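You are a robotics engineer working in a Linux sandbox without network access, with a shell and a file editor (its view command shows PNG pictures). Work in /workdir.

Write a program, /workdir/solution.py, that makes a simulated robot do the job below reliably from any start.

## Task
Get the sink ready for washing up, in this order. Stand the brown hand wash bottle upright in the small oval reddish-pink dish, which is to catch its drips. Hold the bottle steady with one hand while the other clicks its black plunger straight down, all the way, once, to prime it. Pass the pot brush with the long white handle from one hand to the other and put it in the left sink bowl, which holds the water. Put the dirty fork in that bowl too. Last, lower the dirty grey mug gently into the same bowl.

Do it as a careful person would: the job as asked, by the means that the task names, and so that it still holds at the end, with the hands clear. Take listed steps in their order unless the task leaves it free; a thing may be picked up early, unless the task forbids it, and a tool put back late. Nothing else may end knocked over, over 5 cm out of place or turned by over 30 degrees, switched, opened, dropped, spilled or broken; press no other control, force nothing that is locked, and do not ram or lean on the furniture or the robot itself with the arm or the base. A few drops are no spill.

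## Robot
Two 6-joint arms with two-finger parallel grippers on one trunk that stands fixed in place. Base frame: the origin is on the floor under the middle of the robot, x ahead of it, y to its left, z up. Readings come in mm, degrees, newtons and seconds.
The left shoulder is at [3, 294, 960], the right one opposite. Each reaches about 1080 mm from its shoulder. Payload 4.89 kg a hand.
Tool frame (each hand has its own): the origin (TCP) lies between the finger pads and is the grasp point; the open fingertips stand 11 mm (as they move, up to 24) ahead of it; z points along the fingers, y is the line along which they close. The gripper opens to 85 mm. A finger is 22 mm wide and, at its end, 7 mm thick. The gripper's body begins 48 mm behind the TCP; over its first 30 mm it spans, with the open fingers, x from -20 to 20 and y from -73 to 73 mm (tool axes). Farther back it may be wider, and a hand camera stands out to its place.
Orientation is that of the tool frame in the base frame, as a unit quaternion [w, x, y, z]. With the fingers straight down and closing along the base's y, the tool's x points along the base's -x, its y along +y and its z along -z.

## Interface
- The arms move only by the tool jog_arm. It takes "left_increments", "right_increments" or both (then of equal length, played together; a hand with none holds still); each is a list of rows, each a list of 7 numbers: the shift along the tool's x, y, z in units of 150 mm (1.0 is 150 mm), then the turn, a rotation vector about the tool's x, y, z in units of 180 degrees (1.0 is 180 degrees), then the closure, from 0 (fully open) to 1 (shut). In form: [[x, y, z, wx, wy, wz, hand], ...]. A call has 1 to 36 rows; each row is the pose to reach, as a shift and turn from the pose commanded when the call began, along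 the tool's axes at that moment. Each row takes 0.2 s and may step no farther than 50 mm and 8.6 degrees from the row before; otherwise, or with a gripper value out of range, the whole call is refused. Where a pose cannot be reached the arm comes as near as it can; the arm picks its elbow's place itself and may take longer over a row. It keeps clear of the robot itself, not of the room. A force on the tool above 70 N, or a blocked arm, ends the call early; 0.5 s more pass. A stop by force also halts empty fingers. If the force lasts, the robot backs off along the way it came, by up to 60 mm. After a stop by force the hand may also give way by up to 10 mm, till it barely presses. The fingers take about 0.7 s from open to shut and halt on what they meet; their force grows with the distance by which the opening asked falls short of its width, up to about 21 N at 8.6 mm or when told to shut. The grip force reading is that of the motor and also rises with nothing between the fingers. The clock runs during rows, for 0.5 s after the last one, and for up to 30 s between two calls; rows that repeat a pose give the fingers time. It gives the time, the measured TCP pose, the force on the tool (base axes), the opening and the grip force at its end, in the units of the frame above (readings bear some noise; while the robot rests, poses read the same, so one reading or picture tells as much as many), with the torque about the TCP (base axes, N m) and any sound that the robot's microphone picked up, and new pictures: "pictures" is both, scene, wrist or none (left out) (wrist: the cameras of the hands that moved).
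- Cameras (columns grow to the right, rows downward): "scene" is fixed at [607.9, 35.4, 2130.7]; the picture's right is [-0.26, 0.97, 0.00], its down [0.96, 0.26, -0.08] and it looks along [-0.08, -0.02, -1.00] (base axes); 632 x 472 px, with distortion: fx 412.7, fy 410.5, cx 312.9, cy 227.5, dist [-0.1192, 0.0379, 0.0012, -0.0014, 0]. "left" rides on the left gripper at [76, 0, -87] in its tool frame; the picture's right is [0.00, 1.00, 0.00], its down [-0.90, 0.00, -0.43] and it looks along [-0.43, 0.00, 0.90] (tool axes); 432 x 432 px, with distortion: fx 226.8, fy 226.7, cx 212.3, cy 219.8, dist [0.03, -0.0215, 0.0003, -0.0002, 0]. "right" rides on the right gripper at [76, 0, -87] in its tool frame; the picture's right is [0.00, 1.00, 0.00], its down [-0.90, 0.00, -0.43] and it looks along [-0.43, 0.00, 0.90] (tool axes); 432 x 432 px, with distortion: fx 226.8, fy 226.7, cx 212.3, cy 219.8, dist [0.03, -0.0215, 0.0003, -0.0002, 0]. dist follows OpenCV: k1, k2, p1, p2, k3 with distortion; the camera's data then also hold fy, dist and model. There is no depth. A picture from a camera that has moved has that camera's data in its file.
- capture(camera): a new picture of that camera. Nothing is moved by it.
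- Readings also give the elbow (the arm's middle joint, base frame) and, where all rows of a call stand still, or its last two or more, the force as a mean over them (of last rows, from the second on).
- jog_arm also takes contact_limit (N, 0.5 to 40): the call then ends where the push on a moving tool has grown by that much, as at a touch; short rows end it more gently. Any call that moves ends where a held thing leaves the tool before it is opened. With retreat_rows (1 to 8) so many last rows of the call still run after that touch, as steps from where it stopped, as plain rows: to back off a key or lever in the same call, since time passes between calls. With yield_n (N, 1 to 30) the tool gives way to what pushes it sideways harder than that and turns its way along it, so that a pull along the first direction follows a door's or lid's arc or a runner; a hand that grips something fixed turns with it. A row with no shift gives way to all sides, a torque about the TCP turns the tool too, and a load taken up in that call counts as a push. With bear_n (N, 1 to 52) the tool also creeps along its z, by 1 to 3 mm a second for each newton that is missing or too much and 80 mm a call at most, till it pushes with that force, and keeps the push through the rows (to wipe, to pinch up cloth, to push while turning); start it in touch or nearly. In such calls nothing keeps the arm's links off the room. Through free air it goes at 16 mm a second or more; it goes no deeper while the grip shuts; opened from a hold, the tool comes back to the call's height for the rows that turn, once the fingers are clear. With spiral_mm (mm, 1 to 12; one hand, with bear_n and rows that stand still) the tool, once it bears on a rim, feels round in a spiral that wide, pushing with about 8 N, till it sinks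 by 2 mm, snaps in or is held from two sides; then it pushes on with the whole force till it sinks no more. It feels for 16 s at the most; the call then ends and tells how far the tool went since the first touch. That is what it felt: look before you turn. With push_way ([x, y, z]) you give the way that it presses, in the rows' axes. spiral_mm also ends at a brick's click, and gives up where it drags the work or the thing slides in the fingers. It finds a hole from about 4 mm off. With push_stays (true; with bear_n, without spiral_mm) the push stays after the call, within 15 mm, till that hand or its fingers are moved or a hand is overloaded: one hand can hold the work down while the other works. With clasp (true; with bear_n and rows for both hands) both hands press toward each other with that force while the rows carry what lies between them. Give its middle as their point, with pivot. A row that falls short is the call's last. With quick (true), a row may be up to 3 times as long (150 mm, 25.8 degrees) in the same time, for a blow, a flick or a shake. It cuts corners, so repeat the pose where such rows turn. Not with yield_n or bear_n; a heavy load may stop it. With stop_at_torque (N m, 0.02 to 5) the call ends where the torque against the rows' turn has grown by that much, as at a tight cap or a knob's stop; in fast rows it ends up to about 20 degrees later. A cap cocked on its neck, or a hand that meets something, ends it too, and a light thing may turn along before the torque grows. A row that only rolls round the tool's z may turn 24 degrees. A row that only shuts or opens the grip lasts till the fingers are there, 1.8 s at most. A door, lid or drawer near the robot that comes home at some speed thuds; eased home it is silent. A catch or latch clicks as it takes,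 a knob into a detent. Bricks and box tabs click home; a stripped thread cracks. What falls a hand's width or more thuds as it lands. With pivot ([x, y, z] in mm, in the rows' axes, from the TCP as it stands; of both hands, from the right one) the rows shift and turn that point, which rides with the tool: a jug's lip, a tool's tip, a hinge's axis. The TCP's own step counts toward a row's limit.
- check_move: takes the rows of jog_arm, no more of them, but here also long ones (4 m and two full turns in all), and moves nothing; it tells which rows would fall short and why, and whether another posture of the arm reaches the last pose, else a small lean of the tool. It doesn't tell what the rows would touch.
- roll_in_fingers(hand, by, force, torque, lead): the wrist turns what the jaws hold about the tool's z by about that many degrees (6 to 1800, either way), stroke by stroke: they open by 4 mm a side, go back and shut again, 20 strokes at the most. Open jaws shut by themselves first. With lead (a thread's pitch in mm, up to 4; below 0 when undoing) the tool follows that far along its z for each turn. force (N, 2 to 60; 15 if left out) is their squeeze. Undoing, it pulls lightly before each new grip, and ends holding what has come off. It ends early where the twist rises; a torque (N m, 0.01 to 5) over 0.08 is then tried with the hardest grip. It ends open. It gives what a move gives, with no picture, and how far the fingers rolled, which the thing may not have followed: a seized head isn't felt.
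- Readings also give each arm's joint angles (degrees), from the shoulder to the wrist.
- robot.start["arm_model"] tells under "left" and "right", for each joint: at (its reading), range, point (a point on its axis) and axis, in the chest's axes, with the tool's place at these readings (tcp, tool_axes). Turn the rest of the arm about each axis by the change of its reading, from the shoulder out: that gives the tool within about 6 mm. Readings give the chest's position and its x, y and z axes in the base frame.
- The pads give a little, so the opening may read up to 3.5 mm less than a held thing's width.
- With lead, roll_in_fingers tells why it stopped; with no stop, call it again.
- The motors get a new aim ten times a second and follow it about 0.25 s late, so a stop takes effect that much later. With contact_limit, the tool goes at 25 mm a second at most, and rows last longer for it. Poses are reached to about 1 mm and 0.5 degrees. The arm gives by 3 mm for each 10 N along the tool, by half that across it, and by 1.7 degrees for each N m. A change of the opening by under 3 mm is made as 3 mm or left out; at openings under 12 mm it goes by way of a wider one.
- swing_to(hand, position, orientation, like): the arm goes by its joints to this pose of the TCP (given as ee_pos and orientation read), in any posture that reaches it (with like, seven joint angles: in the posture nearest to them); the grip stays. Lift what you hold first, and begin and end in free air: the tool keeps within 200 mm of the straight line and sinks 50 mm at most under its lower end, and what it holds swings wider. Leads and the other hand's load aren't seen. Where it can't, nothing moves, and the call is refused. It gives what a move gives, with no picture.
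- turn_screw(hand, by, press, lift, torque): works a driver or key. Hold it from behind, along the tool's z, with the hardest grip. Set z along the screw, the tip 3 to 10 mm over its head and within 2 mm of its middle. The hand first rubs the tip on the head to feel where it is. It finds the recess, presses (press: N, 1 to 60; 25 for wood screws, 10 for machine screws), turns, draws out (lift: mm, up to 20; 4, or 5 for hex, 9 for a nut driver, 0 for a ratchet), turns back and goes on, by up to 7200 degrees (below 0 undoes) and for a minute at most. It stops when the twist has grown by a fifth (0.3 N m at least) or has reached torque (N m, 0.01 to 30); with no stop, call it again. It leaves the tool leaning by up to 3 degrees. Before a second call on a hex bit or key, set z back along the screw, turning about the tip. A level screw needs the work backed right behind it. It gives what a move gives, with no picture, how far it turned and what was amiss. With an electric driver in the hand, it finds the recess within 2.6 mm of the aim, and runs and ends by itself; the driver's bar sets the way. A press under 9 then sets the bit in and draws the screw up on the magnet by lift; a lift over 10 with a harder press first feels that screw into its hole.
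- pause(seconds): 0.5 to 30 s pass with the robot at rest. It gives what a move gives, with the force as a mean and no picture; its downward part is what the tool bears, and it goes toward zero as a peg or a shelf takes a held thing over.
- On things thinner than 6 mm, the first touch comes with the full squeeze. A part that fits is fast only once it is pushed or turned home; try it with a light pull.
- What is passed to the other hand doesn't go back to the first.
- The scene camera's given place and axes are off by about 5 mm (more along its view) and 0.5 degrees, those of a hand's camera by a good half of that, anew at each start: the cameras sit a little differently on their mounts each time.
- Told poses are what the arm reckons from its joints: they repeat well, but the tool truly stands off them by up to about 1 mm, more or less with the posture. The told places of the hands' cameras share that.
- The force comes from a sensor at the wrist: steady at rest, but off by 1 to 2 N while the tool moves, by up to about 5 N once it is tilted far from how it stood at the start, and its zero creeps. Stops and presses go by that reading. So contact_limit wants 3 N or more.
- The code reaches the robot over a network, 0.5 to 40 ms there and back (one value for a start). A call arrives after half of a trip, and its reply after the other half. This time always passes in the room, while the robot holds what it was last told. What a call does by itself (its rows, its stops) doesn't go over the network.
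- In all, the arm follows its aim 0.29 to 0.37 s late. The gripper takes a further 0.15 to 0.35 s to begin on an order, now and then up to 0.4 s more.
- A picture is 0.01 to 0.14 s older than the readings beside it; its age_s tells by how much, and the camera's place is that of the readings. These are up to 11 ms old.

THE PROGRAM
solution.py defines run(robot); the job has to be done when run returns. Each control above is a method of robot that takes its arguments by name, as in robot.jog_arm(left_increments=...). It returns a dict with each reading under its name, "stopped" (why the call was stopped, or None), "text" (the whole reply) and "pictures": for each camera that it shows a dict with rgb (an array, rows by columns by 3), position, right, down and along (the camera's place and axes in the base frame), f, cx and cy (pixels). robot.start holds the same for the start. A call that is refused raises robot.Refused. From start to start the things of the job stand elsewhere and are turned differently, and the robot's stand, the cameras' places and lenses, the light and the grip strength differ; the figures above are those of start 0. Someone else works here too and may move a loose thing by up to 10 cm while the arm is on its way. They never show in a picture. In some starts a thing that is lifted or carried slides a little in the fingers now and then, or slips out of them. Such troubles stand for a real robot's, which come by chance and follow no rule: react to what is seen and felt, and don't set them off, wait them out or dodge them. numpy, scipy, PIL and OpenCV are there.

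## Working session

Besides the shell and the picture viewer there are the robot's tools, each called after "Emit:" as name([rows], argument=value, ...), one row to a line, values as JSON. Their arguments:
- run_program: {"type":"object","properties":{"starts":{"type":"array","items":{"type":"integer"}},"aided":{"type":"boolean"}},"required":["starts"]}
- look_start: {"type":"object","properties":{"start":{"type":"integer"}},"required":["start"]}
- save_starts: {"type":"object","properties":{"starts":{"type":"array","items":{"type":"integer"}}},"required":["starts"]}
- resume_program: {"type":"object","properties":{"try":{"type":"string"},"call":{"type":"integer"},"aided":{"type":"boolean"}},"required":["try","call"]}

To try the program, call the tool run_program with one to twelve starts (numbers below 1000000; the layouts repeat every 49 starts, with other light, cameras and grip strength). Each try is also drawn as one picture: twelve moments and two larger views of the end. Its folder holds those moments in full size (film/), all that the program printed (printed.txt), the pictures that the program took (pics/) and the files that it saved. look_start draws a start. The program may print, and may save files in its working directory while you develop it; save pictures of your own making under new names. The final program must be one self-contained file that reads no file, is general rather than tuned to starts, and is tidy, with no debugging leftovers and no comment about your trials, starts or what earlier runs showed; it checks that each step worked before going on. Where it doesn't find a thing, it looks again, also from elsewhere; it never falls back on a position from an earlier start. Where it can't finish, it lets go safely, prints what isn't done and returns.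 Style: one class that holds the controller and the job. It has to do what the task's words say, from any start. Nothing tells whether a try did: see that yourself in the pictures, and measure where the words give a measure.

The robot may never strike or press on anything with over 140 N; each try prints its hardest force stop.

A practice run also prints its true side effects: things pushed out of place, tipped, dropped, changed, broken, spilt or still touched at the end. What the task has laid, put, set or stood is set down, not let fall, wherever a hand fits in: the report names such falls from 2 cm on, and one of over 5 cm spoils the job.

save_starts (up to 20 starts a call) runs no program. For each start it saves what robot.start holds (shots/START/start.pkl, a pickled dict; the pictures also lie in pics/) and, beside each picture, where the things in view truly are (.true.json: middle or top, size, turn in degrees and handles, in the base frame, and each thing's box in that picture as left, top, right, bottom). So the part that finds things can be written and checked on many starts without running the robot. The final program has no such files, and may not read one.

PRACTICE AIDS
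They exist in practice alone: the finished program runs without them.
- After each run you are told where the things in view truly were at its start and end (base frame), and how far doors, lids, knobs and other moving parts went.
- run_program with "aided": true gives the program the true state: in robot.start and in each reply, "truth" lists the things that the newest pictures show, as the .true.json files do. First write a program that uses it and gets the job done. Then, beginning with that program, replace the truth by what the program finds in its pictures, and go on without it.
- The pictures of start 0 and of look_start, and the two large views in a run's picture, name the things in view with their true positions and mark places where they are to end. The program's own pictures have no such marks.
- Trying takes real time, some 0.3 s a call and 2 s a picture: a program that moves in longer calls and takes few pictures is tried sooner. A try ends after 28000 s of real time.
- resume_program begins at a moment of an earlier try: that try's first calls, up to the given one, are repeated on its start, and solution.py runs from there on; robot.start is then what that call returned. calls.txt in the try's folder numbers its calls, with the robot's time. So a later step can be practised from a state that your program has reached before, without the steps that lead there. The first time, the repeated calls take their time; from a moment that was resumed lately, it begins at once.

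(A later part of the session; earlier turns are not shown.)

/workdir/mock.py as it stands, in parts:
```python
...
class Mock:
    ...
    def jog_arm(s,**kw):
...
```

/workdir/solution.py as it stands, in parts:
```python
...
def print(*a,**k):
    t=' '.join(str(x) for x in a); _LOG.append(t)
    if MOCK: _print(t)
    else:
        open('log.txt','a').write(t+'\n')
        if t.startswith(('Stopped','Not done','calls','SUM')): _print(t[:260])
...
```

Emit:
run_program(starts=[9,11,12,15,18,19,20,21], aided=true)

```text
start 9: the program ran to its end; ended at 313 s after 131 calls; force stops 0; side effects: none; picture: runs/075_start9/film.png
truly, at the start (base frame, mm): hand wash bottle middle [871.0, 37.0, 1007.0], turned 44.0 degrees; trinket dish middle [328.0, 208.0, 919.0], turned -2.0 degrees; black hand wash pump middle [873.0, 35.0, 1122.0], slid to -0.0 (shut 0.0, open 12.0); pot brush middle [589.0, -622.0, 770.0], turned 12.0 degrees; left sink bowl top [588.0, -145.0, 751.0], turned -90.0 degrees; dirty fork middle [288.0, -483.0, 921.0], turned 74.0 degrees; dirty mug middle [317.0, 502.0, 957.0], turned 30.0 degrees
truly, at the end (base frame, mm): hand wash bottle middle [326.0, 207.0, 1007.0], turned -8.0 degrees; trinket dish middle [328.0, 207.0, 919.0], turned -2.0 degrees; black hand wash pump middle [326.0, 205.0, 1122.0], slid to -0.0 (shut 0.0, open 12.0); pot brush middle [589.0, -622.0, 770.0], turned 12.0 degrees; left sink bowl top [588.0, -145.0, 751.0], turned -90.0 degrees; dirty fork middle [288.0, -483.0, 921.0], turned 74.0 degrees; dirty mug middle [317.0, 502.0, 957.0], turned 30.0 degrees; dish rack middle [655.0, 276.0, 1012.0], turned -90.0 degrees; pull-down spray head middle [630.0, -503.0, 1108.0],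 slid to -0.0 (shut 0.0, open 60.0); dish rack drip tray middle [655.0, 276.0, 918.0], turned -90.0 degrees; cutlery holder middle [664.0, 155.0, 995.0], turned -90.0 degrees; baking pan middle [772.0, 245.0, 1120.0], turned -90.0 degrees; tap spout middle [746.0, -398.0, 1314.0], turned to 0.0 degrees (shut 0.0, open -75.0)
truly, parts that move: black hand wash pump slides from 0 (shut) to 12 (open) mm: -0 at the start, -0 to 12 on the way, -0 at the end; pull-down spray head slides from 0 (shut) to 60 (open) mm: -0 at the start, -0 to -0 on the way, -0 at the end; tap spout turns from 0 (shut) to -75 (open) degrees: 0 at the start, 0 to 0 on the way, 0 at the end; utensil drawer slides from 0 (shut) to 400 (open) mm: 0 at the start, 0 to 0 on the way, 0 at the end; grey hand soap pump slides from 0 (shut) to 12 (open) mm: -0 at the start, -0 to -0 on the way, -0 at the end; tap lever turns from 0 (shut) to 40 (open) degrees: 0 at the start, 0 to 0 on the way, 0 at the end; tap heat collar turns from 0 (shut) to 60 (open) degrees: 0 at the start, 0 to 0 on the way, 0 at the end
SUM SLIDE call 32 w 28.4 24.4 hold z [ 93.4 -12.4 -33.6]
SUM duck slid 30 went 1
SUM #53 spot bottle left NO match 0.5 1.9s K[-319.4  192.   -17.2] err [-399.2   90.2  148. ] 10 tilt 90
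SUM #56 spot bottle right NO match 0.2 1.7s K[-316.4  198.2   54.2] err [-399.5   97.1  148. ] 81 tilt 90
SUM #59 spot bottle left NO match 0.9 1.5s K[-170.2  471.5  169.3] err [-394.9  406.9  148. ] -163 tilt 90
SUM #62 spot bottle right NO match 0.5 1.8s K[-313.7  146.6   -8.9] err [-373.4   52.5  148. ] 18 tilt 90
SUM #65 spot bottle left NO match 1.9 1.6s K[-169.1  380.6   46.5] err [-352.2  326.8  148. ] 74 tilt 90
SUM #68 spot bottle right NO match 1.0 1.8s K[-261.4  327.1   49.5] err [-409.6  236.8  148. ] 77 tilt 90
SUM #70 spot bottle right NO match 1.0 1.8s K[-344.2 -116.3   49.3] err [   -279.9    -195.2 -100762. ] 77 tilt 90
SUM #73 spot bottle left NO match 2.0 1.5s K[-257.7  358.8   49.3] err [-420.9  266.6  152. ] 77 tilt 90
SUM #76 spot bottle right ok match 2.0 1.5s K[-257.7  358.8   49.3] moved 573.8 127 err [-420.9  266.6  152. ] 77 tilt 90
SUM #77 spot dish right NO match 2.0 0.2s K[-257.4  358.5   -7.1] err [1.3 2.4 0. ] -5 tilt 0
SUM stand False failures 0 call 80
SUM #84 spot bottle right ok match 0.6 1.8s K[ -48.1 -144.3   86.5] moved 4.3 2 err [     -3.9     -84.2 -100762. ] 114 tilt 90
SUM #86 spot bottle right ok match 0.1 0.4s K[-115.   -19.9  -80.7] moved 3.3 1 err [   -120.4      -4.4 -100762. ] -53 tilt 90
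SUM #88 spot bottle right ok match 0.7 0.4s K[-216.3   24.8  143.4] moved 1.5 1 err [-231.   -11.1  151. ] 171 tilt 90
SUM #90 spot bottle right ok match -1.3 0.4s K[-47.  -87.6 153.1] moved 4.5 2 err [    -28.9     -33.3 -100762. ] -180 tilt 90
SUM duck slid 2 went 0
SUM stand True failures 1 call 113
SUM duck slid -4 went 0

start 11: the program ran to its end; ended at 200 s after 83 calls; force stops 0; side effects: none; picture: runs/075_start11/film.png
truly, at the start (base frame, mm): hand wash bottle middle [856.0, 150.0, 1007.0], turned -102.0 degrees; trinket dish middle [303.0, 324.0, 919.0], turned -94.0 degrees; black hand wash pump middle [854.0, 150.0, 1122.0], slid to -0.0 (shut 0.0, open 12.0); pot brush middle [589.0, -522.0, 770.0], turned 12.0 degrees; left sink bowl top [588.0, -45.0, 751.0], turned -90.0 degrees; dirty fork middle [277.0, -429.0, 921.0], turned 98.0 degrees; dirty mug middle [466.0, 662.0, 957.0], turned 60.0 degrees; tap spout middle [746.0, -298.0, 1314.0], turned to 0.0 degrees (shut 0.0, open -75.0)
truly, at the end (base frame, mm): hand wash bottle middle [293.0, 323.0, 1007.0], turned -129.0 degrees; trinket dish middle [298.0, 322.0, 919.0], turned -97.0 degrees; black hand wash pump middle [291.0, 324.0, 1122.0], slid to -0.0 (shut 0.0, open 12.0); pot brush middle [589.0, -522.0, 770.0], turned 12.0 degrees; left sink bowl top [588.0, -45.0, 751.0], turned -90.0 degrees; dirty fork middle [277.0, -429.0, 921.0], turned 98.0 degrees; dirty mug middle [466.0, 662.0, 957.0], turned 60.0 degrees; cutlery holder middle [664.0, 255.0, 995.0], turned -90.0 degrees; dish rack middle [655.0, 376.0, 1012.0], turned -90.0 degrees; dish rack drip tray middle [655.0, 376.0, 918.0], turned -90.0 degrees
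truly, parts that move: black hand wash pump slides from 0 (shut) to 12 (open) mm: -0 at the start, -0 to 12 on the way, -0 at the end; tap spout turns from 0 (shut) to -75 (open) degrees: 0 at the start, 0 to 0 on the way, 0 at the end; pull-down spray head slides from 0 (shut) to 60 (open) mm: -0 at the start, -0 to -0 on the way, -0 at the end; utensil drawer slides from 0 (shut) to 400 (open) mm: 0 at the start, 0 to 0 on the way, 0 at the end; grey hand soap pump slides from 0 (shut) to 12 (open) mm: -0 at the start, -0 to -0 on the way, -0 at the end
SUM SLIDE call 32 w 31.5 25.3 hold z [ 66.7  66.4 -33.7]
SUM again   berth bottle right K[-291.  368.  914.] yaw -8 tilt 0 cost 10.8 sep -43 armgap 64 q[  44.   44.   49.   46.   21. -139.]
SUM again   berth bottle right K[-291.  368.  914.] yaw -83 tilt 0 cost 16.2 sep -43 armgap 34 q[ 57.  28. 103. 206.  72.  -5.]
SUM duck slid 27 went 27
SUM stand True failures 0 call 65
SUM duck slid -3 went 0

start 12: the program ran to its end; ended at 199 s after 86 calls; force stops 0; side effects: none; picture: runs/075_start12/film.png
truly, at the start (base frame, mm): hand wash bottle middle [847.0, -56.0, 1007.0], turned -108.0 degrees; trinket dish middle [319.0, 60.0, 919.0], turned -161.0 degrees; black hand wash pump middle [845.0, -55.0, 1122.0], slid to -0.0 (shut 0.0, open 12.0); pot brush middle [589.0, -722.0, 770.0], turned 12.0 degrees; left sink bowl top [588.0, -245.0, 751.0], turned -90.0 degrees; dirty fork middle [307.0, -307.0, 921.0], turned -70.0 degrees; dirty mug middle [352.0, 516.0, 957.0], turned 173.0 degrees
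truly, at the end (base frame, mm): hand wash bottle middle [315.0, 65.0, 1007.0], turned -136.0 degrees; trinket dish middle [319.0, 60.0, 919.0], turned -161.0 degrees; black hand wash pump middle [313.0, 67.0, 1122.0], slid to -0.0 (shut 0.0, open 12.0); pot brush middle [589.0, -722.0, 770.0], turned 12.0 degrees; left sink bowl top [588.0, -245.0, 751.0], turned -90.0 degrees; dirty fork middle [307.0, -307.0, 921.0], turned -70.0 degrees; dirty mug middle [352.0, 516.0, 957.0], turned 173.0 degrees; cutlery holder middle [664.0, 55.0, 995.0], turned -90.0 degrees; dish rack middle [655.0, 176.0, 1012.0], turned -90.0 degrees; dish rack drip tray middle [655.0, 176.0, 918.0], turned -90.0 degrees; pull-down spray head middle [630.0, -603.0, 1108.0], slid to -0.0 (shut 0.0, open 60.0); baking pan middle [772.0, 145.0, 1120.0], turned -90.0 degrees; tap spout middle [746.0, -498.0, 1314.0], turned to 0.0 degrees (shut 0.0, open -75.0)
truly, parts that move: black hand wash pump slides from 0 (shut) to 12 (open) mm: -0 at the start, -0 to 12 on the way, -0 at the end; pull-down spray head slides from 0 (shut) to 60 (open) mm: -0 at the start, -0 to -0 on the way, -0 at the end; tap spout turns from 0 (shut) to -75 (open) degrees: 0 at the start, 0 to 0 on the way, 0 at the end; utensil drawer slides from 0 (shut) to 400 (open) mm: 0 at the start, 0 to 0 on the way, 0 at the end; grey hand soap pump slides from 0 (shut) to 12 (open) mm: -0 at the start, -0 to -0 on the way, -0 at the end
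SUM #13 spot fork right NO match 1.7 4.2s K[-276.2  -67.7  -70.4] err [10.4  1.1  1. ] -1 tilt 2
SUM #16 spot fork left NO match 3.1 3.9s K[-311.7 -401.5  -94.2] err [ 311.3 -147.5    1. ] -24 tilt 2
SUM SLIDE call 38 w 29.1 25.5 hold z [-90.9  24.4 -33.7]
SUM duck slid 26 went 25
SUM stand True failures 0 call 60
SUM #65 spot bottle right ok match 9.4 0.3s K[-255.9  324.4   38.5] moved 19.7 180 err [-20.5   4.9   0. ] 174 tilt 0
SUM prime failed 66
SUM #69 spot bottle left ok match 7.8 1.6s K[-273.1  315.3 -130.7] moved 19.4 169 err [-1.9 -0.6  0. ] 5 tilt 0
SUM duck slid -2 went 0

start 15: the program ran to its end; ended at 179 s after 80 calls; force stops 0; side effects: none; picture: runs/075_start15/film.png
truly, at the start (base frame, mm): hand wash bottle middle [845.0, 91.0, 1007.0], turned -92.0 degrees; trinket dish middle [332.0, 310.0, 919.0], turned -98.0 degrees; black hand wash pump middle [842.0, 91.0, 1122.0], slid to -0.0 (shut 0.0, open 12.0); pot brush middle [589.0, -572.0, 770.0], turned 12.0 degrees; left sink bowl top [588.0, -95.0, 751.0], turned -90.0 degrees; dirty fork middle [328.0, -383.0, 921.0], turned 91.0 degrees; dirty mug middle [452.0, 629.0, 957.0], turned -64.0 degrees; baking pan middle [772.0, 295.0, 1120.0], turned -90.0 degrees; cutlery holder middle [664.0, 205.0, 995.0], turned -90.0 degrees
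truly, at the end (base frame, mm): hand wash bottle middle [324.0, 304.0, 1007.0], turned -92.0 degrees; trinket dish middle [332.0, 310.0, 919.0], turned -99.0 degrees; black hand wash pump middle [322.0, 304.0, 1122.0], slid to -0.0 (shut 0.0, open 12.0); pot brush middle [589.0, -572.0, 770.0], turned 12.0 degrees; left sink bowl top [588.0, -95.0, 751.0], turned -90.0 degrees; dirty fork middle [328.0, -383.0, 921.0], turned 91.0 degrees; dirty mug middle [452.0, 629.0, 957.0], turned -64.0 degrees; cutlery holder middle [664.0, 205.0, 995.0], turned -90.0 degrees; dish rack middle [655.0, 326.0, 1012.0], turned -90.0 degrees; dish rack drip tray middle [655.0, 326.0, 918.0], turned -90.0 degrees
truly, parts that move: black hand wash pump slides from 0 (shut) to 12 (open) mm: -0 at the start, -0 to 12 on the way, -0 at the end; pull-down spray head slides from 0 (shut) to 60 (open) mm: -0 at the start, -0 to -0 on the way, -0 at the end; tap spout turns from 0 (shut) to -75 (open) degrees: 0 at the start, 0 to 0 on the way, 0 at the end; utensil drawer slides from 0 (shut) to 400 (open) mm: 0 at the start, 0 to 0 on the way, 0 at the end; grey hand soap pump slides from 0 (shut) to 12 (open) mm: -0 at the start, -0 to -0 on the way, -0 at the end
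SUM #23 spot bottle right ok match 9.3 0.3s K[263.8 198.8 -72. ] moved 13.8 1 err [-9.9  7.5  0. ] 20 tilt 0
SUM SLIDE call 33 w 28.8 25.6 hold z [-57.4  74.3 -34.4]
SUM again   berth bottle right K[-258.  404.  914.] yaw 22 tilt 0 cost 6.8 sep -43 armgap 36 q[ 50.  29. 101. 202.  57. -11.]
SUM duck slid 26 went 25
SUM stand True failures 0 call 62
SUM duck slid -2 went 0

start 18: the program crashed; ended at 87 s after 34 calls; force stops 0; side effects: amber soap tipped; amber soap on the floor; spilled 3 ml or g; picture: runs/075_start18/film.png
truly, at the start (base frame, mm): hand wash bottle middle [905.0, 56.0, 1007.0], turned 107.0 degrees; trinket dish middle [424.0, 227.0, 919.0], turned 28.0 degrees; black hand wash pump middle [907.0, 57.0, 1122.0], slid to -0.0 (shut 0.0, open 12.0); pot brush middle [689.0, -622.0, 770.0], turned 12.0 degrees; left sink bowl top [688.0, -145.0, 751.0], turned -90.0 degrees; dirty fork middle [398.0, -282.0, 921.0], turned -78.0 degrees; dirty mug middle [465.0, 468.0, 957.0], turned -77.0 degrees
truly, at the end (base frame, mm): hand wash bottle middle [374.0, -119.0, 33.0], turned -157.0 degrees; trinket dish middle [424.0, 227.0, 919.0], turned 28.0 degrees; black hand wash pump middle [329.0, -13.0, 38.0], slid to -0.0 (shut 0.0, open 12.0); pot brush middle [689.0, -622.0, 770.0], turned 12.0 degrees; left sink bowl top [688.0, -145.0, 751.0], turned -90.0 degrees; dirty fork middle [398.0, -282.0, 921.0], turned -78.0 degrees; dirty mug middle [465.0, 468.0, 957.0], turned -77.0 degrees; cutlery holder middle [764.0, 155.0, 995.0], turned -90.0 degrees; dish rack middle [755.0, 276.0, 1012.0], turned -90.0 degrees; dish rack drip tray middle [755.0, 276.0, 918.0], turned -90.0 degrees; baking pan middle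 [872.0, 245.0, 1120.0], turned -90.0 degrees
truly, parts that move: black hand wash pump slides from 0 (shut) to 12 (open) mm: -0 at the start, -0 to -0 on the way, -0 at the end; utensil drawer slides from 0 (shut) to 400 (open) mm: 0 at the start, 0 to 0 on the way, 0 at the end; grey hand soap pump slides from 0 (shut) to 12 (open) mm: -0 at the start, -0 to -0 on the way, -0 at the end; pull-down spray head slides from 0 (shut) to 60 (open) mm: -0 at the start, -0 to -0 on the way, -0 at the end; tap spout turns from 0 (shut) to -75 (open) degrees: 0 at the start, 0 to 0 on the way, 0 at the end
SUM SLIDE call 33 w 29.6 0.0 hold z [-66.4  66.4 -34.3]
SUM lost bottle call 33 w 0.0 at [-158.4  190.6  985.6] yaw 1 tilt 0
Traceback (most recent call last):
  File "solution.py", line 1734, in run
    try: j.run()
         ~~~~~^^
  File "solution.py", line 1572, in run
    if steps[0][1]():
       ~~~~~~~~~~~^^
  File "solution.py", line 1730, in stand_bottle
    r=super().stand_bottle(); print('SUM stand',r,'failures',self.failures,'call',self.robot.n); return r
  File "solution.py", line 1399, in stand_bottle
    return hand and self.put_down(hand) and self.bottle_in_dish()
                    ~~~~~~~~~~~~~^^^^^^
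  File "solution.py", line 1309, in put_down
    aim = self.guide_bottle(hand, goal) if into_dish else goal
          ~~~~~~~~~~~~~~~~~^^^^^^^^^^^^
  File "solution.py", line 1324, in guide_bottle
    berth = goal @ self.load[hand][1]
                   ~~~~~~~~~~~~~~~^^^
TypeError: 'NoneType' object is not subscriptable

start 19: the program crashed; ended at 77 s after 33 calls; force stops 0; side effects: amber soap tipped; picture: runs/075_start19/film.png
truly, at the start (base frame, mm): hand wash bottle middle [905.0, 134.0, 1007.0], turned 110.0 degrees; trinket dish middle [389.0, 411.0, 919.0], turned -47.0 degrees; black hand wash pump middle [907.0, 135.0, 1122.0], slid to -0.0 (shut 0.0, open 12.0); pot brush middle [639.0, -522.0, 770.0], turned 12.0 degrees; left sink bowl top [638.0, -45.0, 751.0], turned -90.0 degrees; dirty fork middle [338.0, -124.0, 921.0], turned -84.0 degrees; dirty mug middle [532.0, 611.0, 957.0], turned -2.0 degrees; cutlery holder middle [714.0, 255.0, 995.0], turned -90.0 degrees
truly, at the end (base frame, mm): hand wash bottle middle [550.0, 47.0, 785.0], turned 128.0 degrees; trinket dish middle [389.0, 411.0, 919.0], turned -47.0 degrees; black hand wash pump middle [459.0, -23.0, 788.0], slid to -0.0 (shut 0.0, open 12.0); pot brush middle [639.0, -522.0, 770.0], turned 12.0 degrees; left sink bowl top [638.0, -45.0, 751.0], turned -90.0 degrees; dirty fork middle [338.0, -124.0, 921.0], turned -84.0 degrees; dirty mug middle [532.0, 611.0, 957.0], turned -2.0 degrees; dish rack middle [705.0, 376.0, 1012.0], turned -90.0 degrees; cutlery holder middle [714.0, 255.0, 995.0], turned -90.0 degrees; dish rack drip tray middle [705.0, 376.0, 918.0], turned -90.0 degrees; baking pan middle [822.0, 345.0, 1120.0], turned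 -90.0 degrees
truly, parts that move: black hand wash pump slides from 0 (shut) to 12 (open) mm: -0 at the start, -0 to -0 on the way, -0 at the end; utensil drawer slides from 0 (shut) to 400 (open) mm: 0 at the start, 0 to 0 on the way, 0 at the end; grey hand soap pump slides from 0 (shut) to 12 (open) mm: -0 at the start, -0 to -0 on the way, -0 at the end; pull-down spray head slides from 0 (shut) to 60 (open) mm: -0 at the start, -0 to -0 on the way, -0 at the end; tap spout turns from 0 (shut) to -75 (open) degrees: 0 at the start, 0 to 0 on the way, 0 at the end
SUM SLIDE call 32 w 29.1 0.0 hold z [-24.9  90.7 -34.1]
SUM lost bottle call 32 w 0.0 at [190.7 146.6 904.2] yaw -68 tilt 0
Traceback (most recent call last):
  File "solution.py", line 1734, in run
    try: j.run()
         ~~~~~^^
  File "solution.py", line 1572, in run
    if steps[0][1]():
       ~~~~~~~~~~~^^
  File "solution.py", line 1730, in stand_bottle
    r=super().stand_bottle(); print('SUM stand',r,'failures',self.failures,'call',self.robot.n); return r
  File "solution.py", line 1399, in stand_bottle
    return hand and self.put_down(hand) and self.bottle_in_dish()
                    ~~~~~~~~~~~~~^^^^^^
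  File "solution.py", line 1309, in put_down
    aim = self.guide_bottle(hand, goal) if into_dish else goal
          ~~~~~~~~~~~~~~~~~^^^^^^^^^^^^
  File "solution.py", line 1324, in guide_bottle
    berth = goal @ self.load[hand][1]
                   ~~~~~~~~~~~~~~~^^^
TypeError: 'NoneType' object is not subscriptable

start 20: the program ran to its end; ended at 341 s after 139 calls; force stops 0; side effects: none; picture: runs/075_start20/film.png
truly, at the start (base frame, mm): hand wash bottle middle [845.0, 99.0, 1007.0], turned -156.0 degrees; trinket dish middle [347.0, 310.0, 919.0], turned -55.0 degrees; black hand wash pump middle [844.0, 101.0, 1122.0], slid to -0.0 (shut 0.0, open 12.0); pot brush middle [589.0, -572.0, 770.0], turned 12.0 degrees; left sink bowl top [588.0, -95.0, 751.0], turned -90.0 degrees; dirty fork middle [307.0, -414.0, 921.0], turned -75.0 degrees; dirty mug middle [327.0, 493.0, 957.0], turned -150.0 degrees; cutlery holder middle [664.0, 205.0, 995.0], turned -90.0 degrees; tap spout middle [746.0, -348.0, 1314.0], turned to 0.0 degrees (shut 0.0, open -75.0)
truly, at the end (base frame, mm): hand wash bottle middle [345.0, 304.0, 1007.0], turned -46.0 degrees; trinket dish middle [344.0, 307.0, 919.0], turned -55.0 degrees; black hand wash pump middle [343.0, 303.0, 1122.0], slid to -0.0 (shut 0.0, open 12.0); pot brush middle [589.0, -572.0, 770.0], turned 12.0 degrees; left sink bowl top [588.0, -95.0, 751.0], turned -90.0 degrees; dirty fork middle [307.0, -414.0, 921.0], turned -75.0 degrees; dirty mug middle [327.0, 493.0, 957.0], turned -150.0 degrees; cutlery holder middle [664.0, 205.0, 995.0], turned -90.0 degrees; dish rack middle [655.0, 326.0, 1012.0], turned -90.0 degrees; dish rack drip tray middle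 [655.0, 326.0, 918.0], turned -90.0 degrees
truly, parts that move: black hand wash pump slides from 0 (shut) to 12 (open) mm: -0 at the start, -0 to 12 on the way, -0 at the end; tap spout turns from 0 (shut) to -75 (open) degrees: 0 at the start, 0 to 0 on the way, 0 at the end; pull-down spray head slides from 0 (shut) to 60 (open) mm: -0 at the start, -0 to -0 on the way, -0 at the end; utensil drawer slides from 0 (shut) to 400 (open) mm: 0 at the start, 0 to 0 on the way, 0 at the end; grey hand soap pump slides from 0 (shut) to 12 (open) mm: -0 at the start, -0 to -0 on the way, -0 at the end; tap heat collar turns from 0 (shut) to 60 (open) degrees: 0 at the start, 0 to 0 on the way, 0 at the end; tap lever turns from 0 (shut) to 40 (open) degrees: 0 at the start, 0 to 0 on the way, 0 at the end
SUM SLIDE call 32 w 29.6 23.6 hold z [-90.7 -24.5 -34.2]
SUM duck slid 29 went 1
SUM #53 spot bottle left NO match 0.4 1.9s K[-219.7  219.4  175.7] err [ 309.2 -148.3  150. ] 1 tilt 90
SUM #56 spot bottle right NO match 1.2 1.6s K[-213.1  220.3 -178.2] err [ 302.7 -149.7  150. ] 7 tilt 90
SUM #59 spot bottle left NO match 1.6 1.9s K[-299.2  510.7  -81.3] err [ 413.5 -431.6  147. ] 104 tilt 90
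SUM #62 spot bottle right NO match 0.1 1.9s K[-314.5  136.1 -173. ] err [396.5 -57.1 147. ] 12 tilt 90
SUM #65 spot bottle left NO match 1.9 1.5s K[-172.8  382.3    5.5] err [ 276.5 -314.6  147. ] -170 tilt 90
SUM #68 spot bottle right NO match 1.0 1.6s K[-144.6  409.2  -82. ] err [    250.7    -343.8 -100763. ] 103 tilt 90
SUM #70 spot bottle right NO match 1.0 1.6s K[-345.1   -7.2  -82. ] err [    414.6      88.3 -100763. ] 103 tilt 90
SUM #73 spot bottle left NO match 2.0 1.9s K[-237.1  398.7  -82. ] err [ 341.9 -325.4  151. ] 103 tilt 90
SUM #76 spot bottle left NO match 2.0 1.8s K[-237.1  398.7  -82. ] err [ 341.9 -325.4  151. ] 103 tilt 90
SUM #79 spot bottle right NO match 2.0 1.5s K[-237.1  398.6  -82. ] err [ 341.9 -325.3  151. ] 103 tilt 90
SUM #81 spot bottle right ok match 2.0 1.7s K[-237.1  398.7  -82. ] moved 434.3 114 err [ 341.9 -325.4  151. ] 103 tilt 90
SUM #82 spot dish right NO match 2.0 0.2s K[-242.8  399.3  126.5] err [0.1 1.2 0. ] -179 tilt 0
SUM stand False failures 0 call 85
SUM #89 spot bottle left ok match 0.0 1.6s K[-98.5 198.5  -5.9] moved 2.9 3 err [ 186.7 -137.9  150. ] 179 tilt 90
SUM #92 spot bottle right ok match -1.7 0.4s K[ 68.4 104.5  -5.8] moved 2.5 2 err [     12.3     -58.6 -100763. ] 179 tilt 90
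SUM #94 spot bottle right ok match -0.9 0.3s K[ 47.6 104.3  -5. ] moved 5.8 2 err [     33.      -56.6 -100763. ] 180 tilt 90
SUM #96 spot bottle right ok match 2.1 0.4s K[ 50.9  46.8 -60.2] moved 2.6 1 err [     24.7       0.4 -100763. ] 125 tilt 90
SUM duck slid -4 went 0
SUM stand True failures 1 call 120
SUM duck slid -5 went 0

start 21: the program ran to its end; ended at 451 s after 170 calls; force stops 0; side effects: amber soap tipped; picture: runs/075_start21/film.png
truly, at the start (base frame, mm): hand wash bottle middle [858.0, 133.0, 1007.0], turned 174.0 degrees; trinket dish middle [311.0, 365.0, 919.0], turned -176.0 degrees; black hand wash pump middle [858.0, 135.0, 1122.0], slid to -0.0 (shut 0.0, open 12.0); pot brush middle [589.0, -522.0, 770.0], turned 12.0 degrees; left sink bowl top [588.0, -45.0, 751.0], turned -90.0 degrees; dirty fork middle [284.0, -205.0, 921.0], turned -78.0 degrees; dirty mug middle [324.0, 640.0, 957.0], turned 146.0 degrees; cutlery holder middle [664.0, 255.0, 995.0], turned -90.0 degrees; baking pan middle [772.0, 345.0, 1120.0], turned -90.0 degrees; tap spout middle [746.0, -298.0, 1314.0], turned to 0.0 degrees (shut 0.0, open -75.0); dish rack middle [655.0, 376.0, 1012.0], turned -90.0 degrees
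truly, at the end (base frame, mm): hand wash bottle middle [345.0, 295.0, 937.0], turned -144.0 degrees; trinket dish middle [315.0, 366.0, 927.0], turned -173.0 degrees; black hand wash pump middle [413.0, 203.0, 925.0], slid to -0.0 (shut 0.0, open 12.0); pot brush middle [589.0, -522.0, 770.0], turned 12.0 degrees; left sink bowl top [588.0, -45.0, 751.0], turned -90.0 degrees; dirty fork middle [284.0, -205.0, 921.0], turned -78.0 degrees; dirty mug middle [324.0, 640.0, 957.0], turned 146.0 degrees; cutlery holder middle [664.0, 255.0, 995.0], turned -90.0 degrees; dish rack middle [655.0, 376.0, 1012.0], turned -90.0 degrees; dish rack drip tray middle [655.0, 376.0, 918.0], turned -90.0 degrees; utensil drawer middle [457.0, 476.0, 748.0], slid to 0.0 (shut 0.0, open 400.0); baking pan middle [772.0, 345.0, 1120.0], turned -90.0 degrees
truly, parts that move: black hand wash pump slides from 0 (shut) to 12 (open) mm: -0 at the start, -0 to -0 on the way, -0 at the end; tap spout turns from 0 (shut) to -75 (open) degrees: 0 at the start, 0 to 0 on the way, 0 at the end; pull-down spray head slides from 0 (shut) to 60 (open) mm: -0 at the start, -0 to -0 on the way, -0 at the end; grey hand soap pump slides from 0 (shut) to 12 (open) mm: -0 at the start, -0 to -0 on the way, -0 at the end; utensil drawer slides from 0 (shut) to 400 (open) mm: 0 at the start, 0 to 0 on the way, 0 at the end
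 6. ] 178 tilt 97
SUM #115 spot bottle right ok match 1.8 0.3s K[-298.   428.2   33.8] moved 4.0 1 err [  -6.2 -100.6   10. ] 178 tilt 97
SUM #117 spot bottle right ok match 1.9 0.3s K[-291.6  427.7   33.9] moved 4.0 2 err [-11.1 -96.4  10. ] 178 tilt 97
SUM stand None failures 4 call 118
SUM #123 spot bottle left ok match 1.0 1.5s K[-219.2  210.7   32. ] moved 11.1 4 err [ 58.5 121.6   9. ] 176 tilt 97
SUM #126 spot bottle right ok match 1.9 0.3s K[-301.5  423.    38.2] moved 5.0 2 err [ -0.3 -98.4  10. ] -178 tilt 97
SUM #128 spot bottle right ok match 2.0 0.3s K[-297.1  423.4   34.4] moved 4.4 1 err [ -4.  -96.2  10. ] 178 tilt 97
SUM #130 spot bottle right NO match 2.0 0.3s K[-292.9  423.8   33.8] err [ -7.7 -94.   10. ] 178 tilt 97
SUM stand None failures 5 call 131
SUM #136 spot bottle left NO match 1.0 1.8s K[-196.1  251.2 -179.9] err [ 16.  102.5   6. ] -36 tilt 97
SUM #139 spot bottle right NO match 0.9 2.0s K[-170.2  302.3   -4.8] err [-35.1  76.5   6. ] 139 tilt 97
SUM #142 spot bottle left ok match 1.1 2.0s K[-158.2  502.2   34.2] moved 17.3 5 err [-162.8  -77.9    6. ] 178 tilt 97
SUM #145 spot bottle right ok match 1.9 0.4s K[-306.   414.4   36.9] moved 12.1 4 err [  8.4 -94.2   6. ] -179 tilt 97
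SUM #147 spot bottle right ok match 2.0 0.4s K[-297.9  421.8   35.4] moved 2.4 0 err [ -2.4 -95.3  10. ] 179 tilt 97
SUM #149 spot bottle right ok match 2.0 0.4s K[-296.7  420.5   35.7] moved 0.4 1 err [ -2.7 -93.6  10. ] 180 tilt 97
SUM stand None failures 6 call 150
SUM #155 spot bottle left ok match 1.0 1.9s K[-341.   331.4   35.9] moved 11.5 65 err [     85.7     -47.8 -100904. ] 180 tilt 97
SUM #157 spot bottle left NO match -0.4 0.4s K[-245.2  413.7    6.3] err [-40.2 -57.7  10. ] 150 tilt 97
SUM stand None failures 7 call 158
SUM #162 spot bottle left ok match 1.6 1.8s K[-224.   230.7   15.8] moved 12.6 64 err [ 50.6 102.6   9. ] 160 tilt 97
SUM #165 spot bottle right ok match 2.0 0.4s K[-296.6  422.7   35.5] moved 6.3 3 err [ -4.1 -95.3  10. ] 179 tilt 97
SUM #167 spot bottle right ok match 2.0 0.3s K[-291.3  426.2   32.9] moved 9.1 3 err [-10.4 -95.   10. ] 177 tilt 97
SUM #169 spot bottle right NO match 2.0 0.3s K[-297.1  419.2   36.2] err [ -1.6 -92.8  10. ] -180 tilt 97
SUM stand None failures 8 call 170
Stopped: try after try has failed.
Not done: stand the bottle in the dish; prime the pump; pass the brush into the left bowl; put the fork into the left bowl; lower the mug into the left bowl; see that the bottle still stands in the dish
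```

```bash
cd /workdir; for s in 9 20 21 11; do echo == $s; grep -E -A7 "sits" runs/075_start$s/log.txt | head -9 | cut -c1-200; done; grep -E "SLIDE|HELD" runs/075_start21/log.txt | head -5; cat probe7.py | tail -30
```

```text
== 9
   sits True [-0.3  0.3  3.1] tilt 0.1
#47 t92.1 R play<play<set_fingers<duck n2  p[ 319.3  203.6 1114.7] F[-1.8 -1.4 -0.4] M[-0.02, 0.15, 0.09] w32.8 g0.1  
#48 t93.3 R play<play<follow<line n9 {'contact_limit': 7} p[ 319.2  203.2 1114.5] F[-1.5 -1.3  2.3] M[-0.06, 0.07, 0.04] w33.1 g0.0 stopped in row 3 (right hand): the force on the tool changed by as m
SUM duck slid 30 went 1
#49 t94.5 R play<play<set_fingers<release n2  p[ 319.3  203.3 1114.1] F[-1.6 -1.6 -0.3] M[-0.03, 0.18, 0.14] w44.1 g0.1  
#50 t97.0 R play<play<follow<line n9  p[ 255.5  153.6 1137.4] F[-1.4 -1.3 -0.4] M[-0.06, 0.23, 0.08] w44.1 g0.1  
#51 t102.8 R play<play<travel<park n24  p[ 332.7 -479.3 1280.5] F[ 0.   0.6 -0.3] M[-0.05, 0.01, -0.01] w44.1 g0.0  ['heard: thud']
#52 t105.4 L play<play<travel<<genexpr> n9  p[ 306.1   80.6 1197.4] F[ 1.3 -0.9 -0.9] M[0.16, 0.16, 0.13] w85.3 g0.1  
--
== 20
   sits True [ 5.7 -0.7  4.9] tilt 2.3
#47 t88.1 R play<play<set_fingers<duck n2  p[ 349.9  310.5 1115. ] F[-2.6  1.5 -2.7] M[-0.06, -0.06, -0.28] w33.2 g0.0  
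#48 t89.4 R play<play<follow<line n9 {'contact_limit': 7} p[ 349.   309.7 1114.1] F[-2.7  1.5 -0.8] M[0.03, 0.0, -0.25] w33.2 g0.5 stopped in row 4 (right hand): the force on the tool changed by as mu
SUM duck slid 29 went 1
#49 t90.8 R play<play<set_fingers<release n2  p[ 349.2  310.  1113.7] F[-2.4  1.4 -3.1] M[0.0, -0.07, -0.27] w44.0 g0.0  
#50 t93.2 R play<play<follow<line n9  p[ 367.8  231.6 1140.2] F[-2.3  1.5 -3. ] M[-0.01, -0.06, -0.24] w44.0 g0.1  
#51 t99.0 R play<play<travel<park n26  p[ 330.8 -479.7 1280.7] F[0.1 0.  0.1] M[0.0, -0.03, 0.0] w44.0 g0.0  
#52 t102.1 L play<play<travel<<genexpr> n12  p[ 327.5  177.6 1197. ] F[-0.4 -0.8  0.9] M[0.02, -0.1, -0.06] w85.2 g0.1  
--
== 21
   sits True [10.  -9.7  8.3] tilt 1.4
#48 t93.9 R play<play<set_fingers<duck n2  p[ 311.8  362.3 1123.3] F[3.4 2.  2.8] M[-0.26, 0.15, 0.21] w33.2 g0.0  
#49 t95.4 R play<play<follow<line n10 {'contact_limit': 7} p[ 312.6  361.5 1115.9] F[2.7 1.5 0.8] M[-0.19, 0.18, 0.26] w32.8 g0.4 stopped in row 5 (right hand): the force on the tool changed by as muc
SUM duck slid 34 went 8
#50 t96.9 R play<play<set_fingers<release n2  p[ 311.5  361.7 1116.9] F[2.9 0.6 0.9] M[-0.14, 0.16, 0.29] w44.0 g0.6  
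#51 t99.4 R play<play<follow<line n9  p[ 288.6  287.3 1148.6] F[2.5 2.4 0.9] M[-0.25, 0.18, 0.2] w44.0 g0.1  
#52 t107.3 R play<play<travel<park n35  p[ 332.3 -478.9 1282.2] F[ 1.  -0.5 -0.3] M[0.08, 0.14, 0.03] w44.0 g0.0  
   off by 3.4 mm 0.4 deg q [-41.  -28.1  89.3  61.4  90.  -41.2] want [-41.5 -28.4  89.7  61.3  90.  -41.5]
== 11
   sits True [4.7 2.5 4.4] tilt 0.9
#58 t131.6 R play<play<set_fingers<duck n2  p[ 293.2  321.  1113.4] F[-1.9  1.5  2.7] M[-0.63, 0.32, -0.42] w32.9 g0.1  
#59 t133.8 R play<play<follow<line n8 {'contact_limit': 7} p[ 293.4  320.8 1086.5] F[-2.   1.7  4. ] M[-0.5, 0.27, -0.4] w32.9 g0.1  
SUM duck slid 27 went 27
#60 t135.4 R play<play<set_fingers<release n2  p[ 293.5  320.8 1086.5] F[-2.3  1.2  4.2] M[-0.51, 0.26, -0.41] w44.1 g0.0  
#61 t137.8 R play<play<follow<line n9  p[ 239.2  258.2 1108.2] F[-1.5  2.   3.7] M[-0.47, 0.25, -0.4] w44.1 g0.1  
#62 t145.8 R play<play<travel<park n35  p[ 327.4 -478.9 1284. ] F[ 0.6 -1.   0.7] M[0.14, 0.08, -0.02] w44.1 g0.1  
   off by 4.9 mm 0.6 deg q [-41.7 -28.7  89.3  60.9  90.  -41.3] want [-41.5 -28.4  89.7  61.3  90.  -41.5]
SUM SLIDE call 32 w 29.2 24.8 hold z [-74.6 -57.2 -34.1]
#37 HELD bottle change 39 mm 8 deg tilt 4 off-side 30 centre err [ 20.1 -18.5  -5.4] true tilt 18
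#41 HELD bottle change 6 mm 4 deg tilt 2 off-side 35 centre err [ 19.8 -18.2  -5.1] true tilt 16
#46 HELD bottle change 5 mm 2 deg tilt 1 off-side 32 centre err [ 20.2 -16.8  -4.7] true tilt 16
import json, numpy as np
from scipy.spatial.transform import Rotation
def run(robot):
    r = robot.start
    def show(r):
        print(r['t'], {k[6:]: r[k] for k in r if k.startswith('right') and k.endswith(('_ee_pos','_width','_contact_force','_moment','_grip_force'))}, r.get('stopped'), [l for l in r['text'].split('\n') if 'heard' in l or 'stop' in l])
        R = Rotation.from_quat(np.roll(r['right_orientation'], -1)).as_matrix()
        print('   z', R[:,2].round(2), 'x', R[:,0].round(2), 'heading', np.degrees(np.arctan2(R[1,2],R[0,2])).round())
    show(r)
    seen={}
    for cam in ('left','right','scene'):
        c = robot.capture(camera=cam); t = c.get('truth')
        for th in (t if isinstance(t,list) else t.get('things', [])):
            if 'hand wash' in th['name']: seen[th['name']]={a:th.get(a) for a in th if a in ('centre','tilt','yaw','axis','foot_top_z','size')}
    print('   ',seen)
```

```bash
cd /workdir && cat > probe8.py <<'E'
import json, numpy as np
from scipy.spatial.transform import Rotation
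def run(robot):
    r = robot.start
    R = Rotation.from_quat(np.roll(r['right_orientation'], -1)).as_matrix()
    def show(tag,r):
        c = robot.capture(camera='left'); t = c.get('truth'); s=''
        for th in (t if isinstance(t,list) else t.get('things', [])):
            if th['name']=='hand wash bottle': s+=f" B{th['centre']} tilt {th['tilt']}"
            if th['name']=='black hand wash pump': s+=f" Pz{th['centre'][2]} {[th[k] for k in th if 'slid' in k or 'joint' in k or k=='at']}"
        print(tag, round(r['t'],1), 'z',r['right_ee_pos'][2],'F',r['right_contact_force'],'w',r['right_width'],s, (r.get('stopped') or '')[:20])
    def go(dz,w,n,**o):
        d=R.T@np.array([0,0,dz])/150
        return robot.jog_arm(right_increments=[[*(d*min((i+1)/2,1)),0,0,0,1-w/85] for i in range(n)],**o)
    show('start',r)
    show('open',go(0,33,3))
    for k in range(7):
        show('down2',go(-2,33,6))
    show('down12',go(-12,33,6,contact_limit=7))
E
cp probe8.py solution.py
```

```text
(no output)
```

Emit:
resume_program(try="075_start9", call=46, aided=true)

```text
start 9: the program ran to its end; ended at 107 s after 19 calls; force stops 0; side effects: amber soap is still touched; picture: runs/076_start9/film.png
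truly, at the start (base frame, mm): hand wash bottle middle [871.0, 37.0, 1007.0], turned 44.0 degrees; trinket dish middle [328.0, 208.0, 919.0], turned -2.0 degrees; black hand wash pump middle [873.0, 35.0, 1122.0], slid to -0.0 (shut 0.0, open 12.0); pot brush middle [589.0, -622.0, 770.0], turned 12.0 degrees; left sink bowl top [588.0, -145.0, 751.0], turned -90.0 degrees; dirty fork middle [288.0, -483.0, 921.0], turned 74.0 degrees; dirty mug middle [317.0, 502.0, 957.0], turned 30.0 degrees
truly, at the end (base frame, mm): hand wash bottle middle [328.0, 205.0, 1007.0], turned 52.0 degrees; trinket dish middle [328.0, 208.0, 919.0], turned -2.0 degrees; black hand wash pump middle [330.0, 204.0, 1122.0], slid to -0.0 (shut 0.0, open 12.0); pot brush middle [589.0, -622.0, 770.0], turned 12.0 degrees; left sink bowl top [588.0, -145.0, 751.0], turned -90.0 degrees; dirty fork middle [288.0, -483.0, 921.0], turned 74.0 degrees; dirty mug middle [317.0, 502.0, 957.0], turned 30.0 degrees; cutlery holder middle [664.0, 155.0, 995.0], turned -90.0 degrees; dish rack middle [655.0, 276.0, 1012.0], turned -90.0 degrees; dish rack drip tray middle [655.0, 276.0, 918.0], turned -90.0 degrees; baking pan middle [772.0, 245.0, 1120.0], turned -90.0 degrees
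truly, parts that move: black hand wash pump slides from 0 (shut) to 12 (open) mm: -0 at the start, -0 to -0 on the way, -0 at the end; pull-down spray head slides from 0 (shut) to 60 (open) mm: -0 at the start, -0 to -0 on the way, -0 at the end; tap spout turns from 0 (shut) to -75 (open) degrees: 0 at the start, 0 to 0 on the way, 0 at the end; utensil drawer slides from 0 (shut) to 400 (open) mm: 0 at the start, 0 to 0 on the way, 0 at the end; grey hand soap pump slides from 0 (shut) to 12 (open) mm: -0 at the start, -0 to -0 on the way, -0 at the end
start 90.5 z 1115.2 F [-1.8, -1.3, 2.0] w 24.4  B[328.0, 208.0, 1008.0] tilt 1 Pz1123.0 [] 
open 92.0 z 1114.8 F [-1.2, -0.7, -0.7] w 32.8  B[329.0, 205.0, 1008.0] tilt 1 Pz1123.0 [] 
down2 94.0 z 1114.7 F [-1.0, -1.6, 4.0] w 33.1  B[329.0, 205.0, 1008.0] tilt 1 Pz1123.0 [] 
down2 95.9 z 1114.3 F [-1.6, -2.1, 8.7] w 33.1  B[329.0, 205.0, 1008.0] tilt 1 Pz1122.0 [] 
down2 97.8 z 1113.9 F [-1.6, -2.2, 13.7] w 33.1  B[329.0, 205.0, 1007.0] tilt 0 Pz1122.0 [] 
down2 99.7 z 1113.8 F [-1.6, -2.5, 16.7] w 33.1  B[329.0, 205.0, 1007.0] tilt 0 Pz1122.0 [] 
down2 101.6 z 1113.5 F [-1.5, -2.5, 20.7] w 33.1  B[329.0, 205.0, 1007.0] tilt 0 Pz1122.0 [] 
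down2 103.5 z 1113.5 F [-1.2, -2.8, 24.7] w 33.6  B[329.0, 205.0, 1007.0] tilt 0 Pz1122.0 [] 
down2 105.4 z 1112.7 F [-1.2, -2.4, 28.7] w 33.6  B[328.0, 205.0, 1007.0] tilt 0 Pz1122.0 [] 
down12 106.5 z 1113.3 F [-1.6, -1.7, 4.3] w 33.1  B[328.0, 205.0, 1007.0] tilt 0 Pz1122.0 [] stopped in row 2 (ri
```

```bash
cd /workdir; cat > probe8.py <<'E'
import json, numpy as np
from scipy.spatial.transform import Rotation
def run(robot):
    r = robot.start
    R0 = Rotation.from_quat(np.roll(r['right_orientation'], -1)).as_matrix()
    cur=[R0]
    def show(tag,r):
        c = robot.capture(camera='left'); t = c.get('truth'); s=''
        for th in (t if isinstance(t,list) else t.get('things', [])):
            if th['name']=='hand wash bottle': s+=f" B{th['centre']} tilt {th['tilt']}"
            if th['name']=='black hand wash pump': s+=f" P{th['centre']}"
        print(tag, round(r['t'],1), r['right_ee_pos'],'F',r['right_contact_force'],'w',r['right_width'],s, (r.get('stopped') or '')[:20])
    def go(dz,w,n,rv=(0,0,0),**o):
        d=cur[0].T@np.array([0,0,dz])/150; rv=np.array(rv,float)
        cur[0]=cur[0]@Rotation.from_rotvec(np.radians(rv)).as_matrix()
        return robot.jog_arm(right_increments=[[*(d*min((i+1)/(n-1),1)),*(rv/180*min((i+1)/(n-1),1)),1-w/85] for i in range(n)],**o)
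    show('start',r); print('y',R0[:,1].round(2),'x',R0[:,0].round(2))
    show('open',go(0,33,3))
    show('down5',go(-5,33,4))
    s=-np.sign(R0[2,0])   # about tool y, toward level
    for k in range(3): show('pitch',go(0,33,4,(0,-6*s,0)))
    print('z',cur[0][:,2].round(2))
    show('down12',go(-12,33,6,contact_limit=7))
E
cp probe8.py solution.py
```

```text
(no output)
```

Emit:
resume_program(try="075_start9", call=46, aided=true)

```text
start 9: the program ran to its end; ended at 100 s after 13 calls; force stops 0; side effects: amber soap is still touched; amber pump is still touched; picture: runs/077_start9/film.png
truly, at the start (base frame, mm): hand wash bottle middle [871.0, 37.0, 1007.0], turned 44.0 degrees; trinket dish middle [328.0, 208.0, 919.0], turned -2.0 degrees; black hand wash pump middle [873.0, 35.0, 1122.0], slid to -0.0 (shut 0.0, open 12.0); pot brush middle [589.0, -622.0, 770.0], turned 12.0 degrees; left sink bowl top [588.0, -145.0, 751.0], turned -90.0 degrees; dirty fork middle [288.0, -483.0, 921.0], turned 74.0 degrees; dirty mug middle [317.0, 502.0, 957.0], turned 30.0 degrees
truly, at the end (base frame, mm): hand wash bottle middle [329.0, 205.0, 1007.0], turned 52.0 degrees; trinket dish middle [328.0, 208.0, 919.0], turned -2.0 degrees; black hand wash pump middle [330.0, 203.0, 1122.0], slid to -0.0 (shut 0.0, open 12.0); pot brush middle [589.0, -622.0, 770.0], turned 12.0 degrees; left sink bowl top [588.0, -145.0, 751.0], turned -90.0 degrees; dirty fork middle [288.0, -483.0, 921.0], turned 74.0 degrees; dirty mug middle [317.0, 502.0, 957.0], turned 30.0 degrees; cutlery holder middle [664.0, 155.0, 995.0], turned -90.0 degrees; dish rack middle [655.0, 276.0, 1012.0], turned -90.0 degrees; dish rack drip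 tray middle [655.0, 276.0, 918.0], turned -90.0 degrees; baking pan middle [772.0, 245.0, 1120.0], turned -90.0 degrees
truly, parts that move: black hand wash pump slides from 0 (shut) to 12 (open) mm: -0 at the start, -0 to -0 on the way, -0 at the end
start 90.5 [318.9, 203.6, 1115.3] F [-1.8, -1.3, 2.0] w 24.4  B[328.0, 208.0, 1008.0] tilt 1 P[329.0, 208.0, 1123.0] 
y [-0.61  0.79  0.02] x [-0.23 -0.15 -0.96]
open 92.2 [319.0, 203.7, 1114.9] F [-1.2, -1.3, -0.7] w 32.8  B[329.0, 205.0, 1008.0] tilt 1 P[332.0, 205.0, 1123.0] 
down5 93.8 [319.1, 203.1, 1114.2] F [-1.1, -1.8, 8.5] w 33.1  B[329.0, 205.0, 1008.0] tilt 0 P[332.0, 204.0, 1122.0] 
pitch 95.3 [319.2, 202.6, 1112.5] F [-2.1, -2.5, 8.2] w 33.1  B[329.0, 205.0, 1008.0] tilt 1 P[332.0, 205.0, 1123.0] 
pitch 96.8 [319.2, 203.0, 1111.1] F [-2.2, -2.5, 4.9] w 33.1  B[330.0, 206.0, 1008.0] tilt 1 P[333.0, 205.0, 1123.0] 
pitch 98.3 [319.5, 203.4, 1110.1] F [-2.3, -2.4, 2.2] w 33.1  B[328.0, 205.0, 1008.0] tilt 0 P[330.0, 203.0, 1122.0] 
z [0.79 0.61 0.04]
down12 99.6 [319.6, 203.2, 1109.9] F [-2.1, -3.1, 3.4] w 33.1  B[329.0, 205.0, 1007.0] tilt 0 P[330.0, 203.0, 1122.0] stopped in row 4 (ri
```

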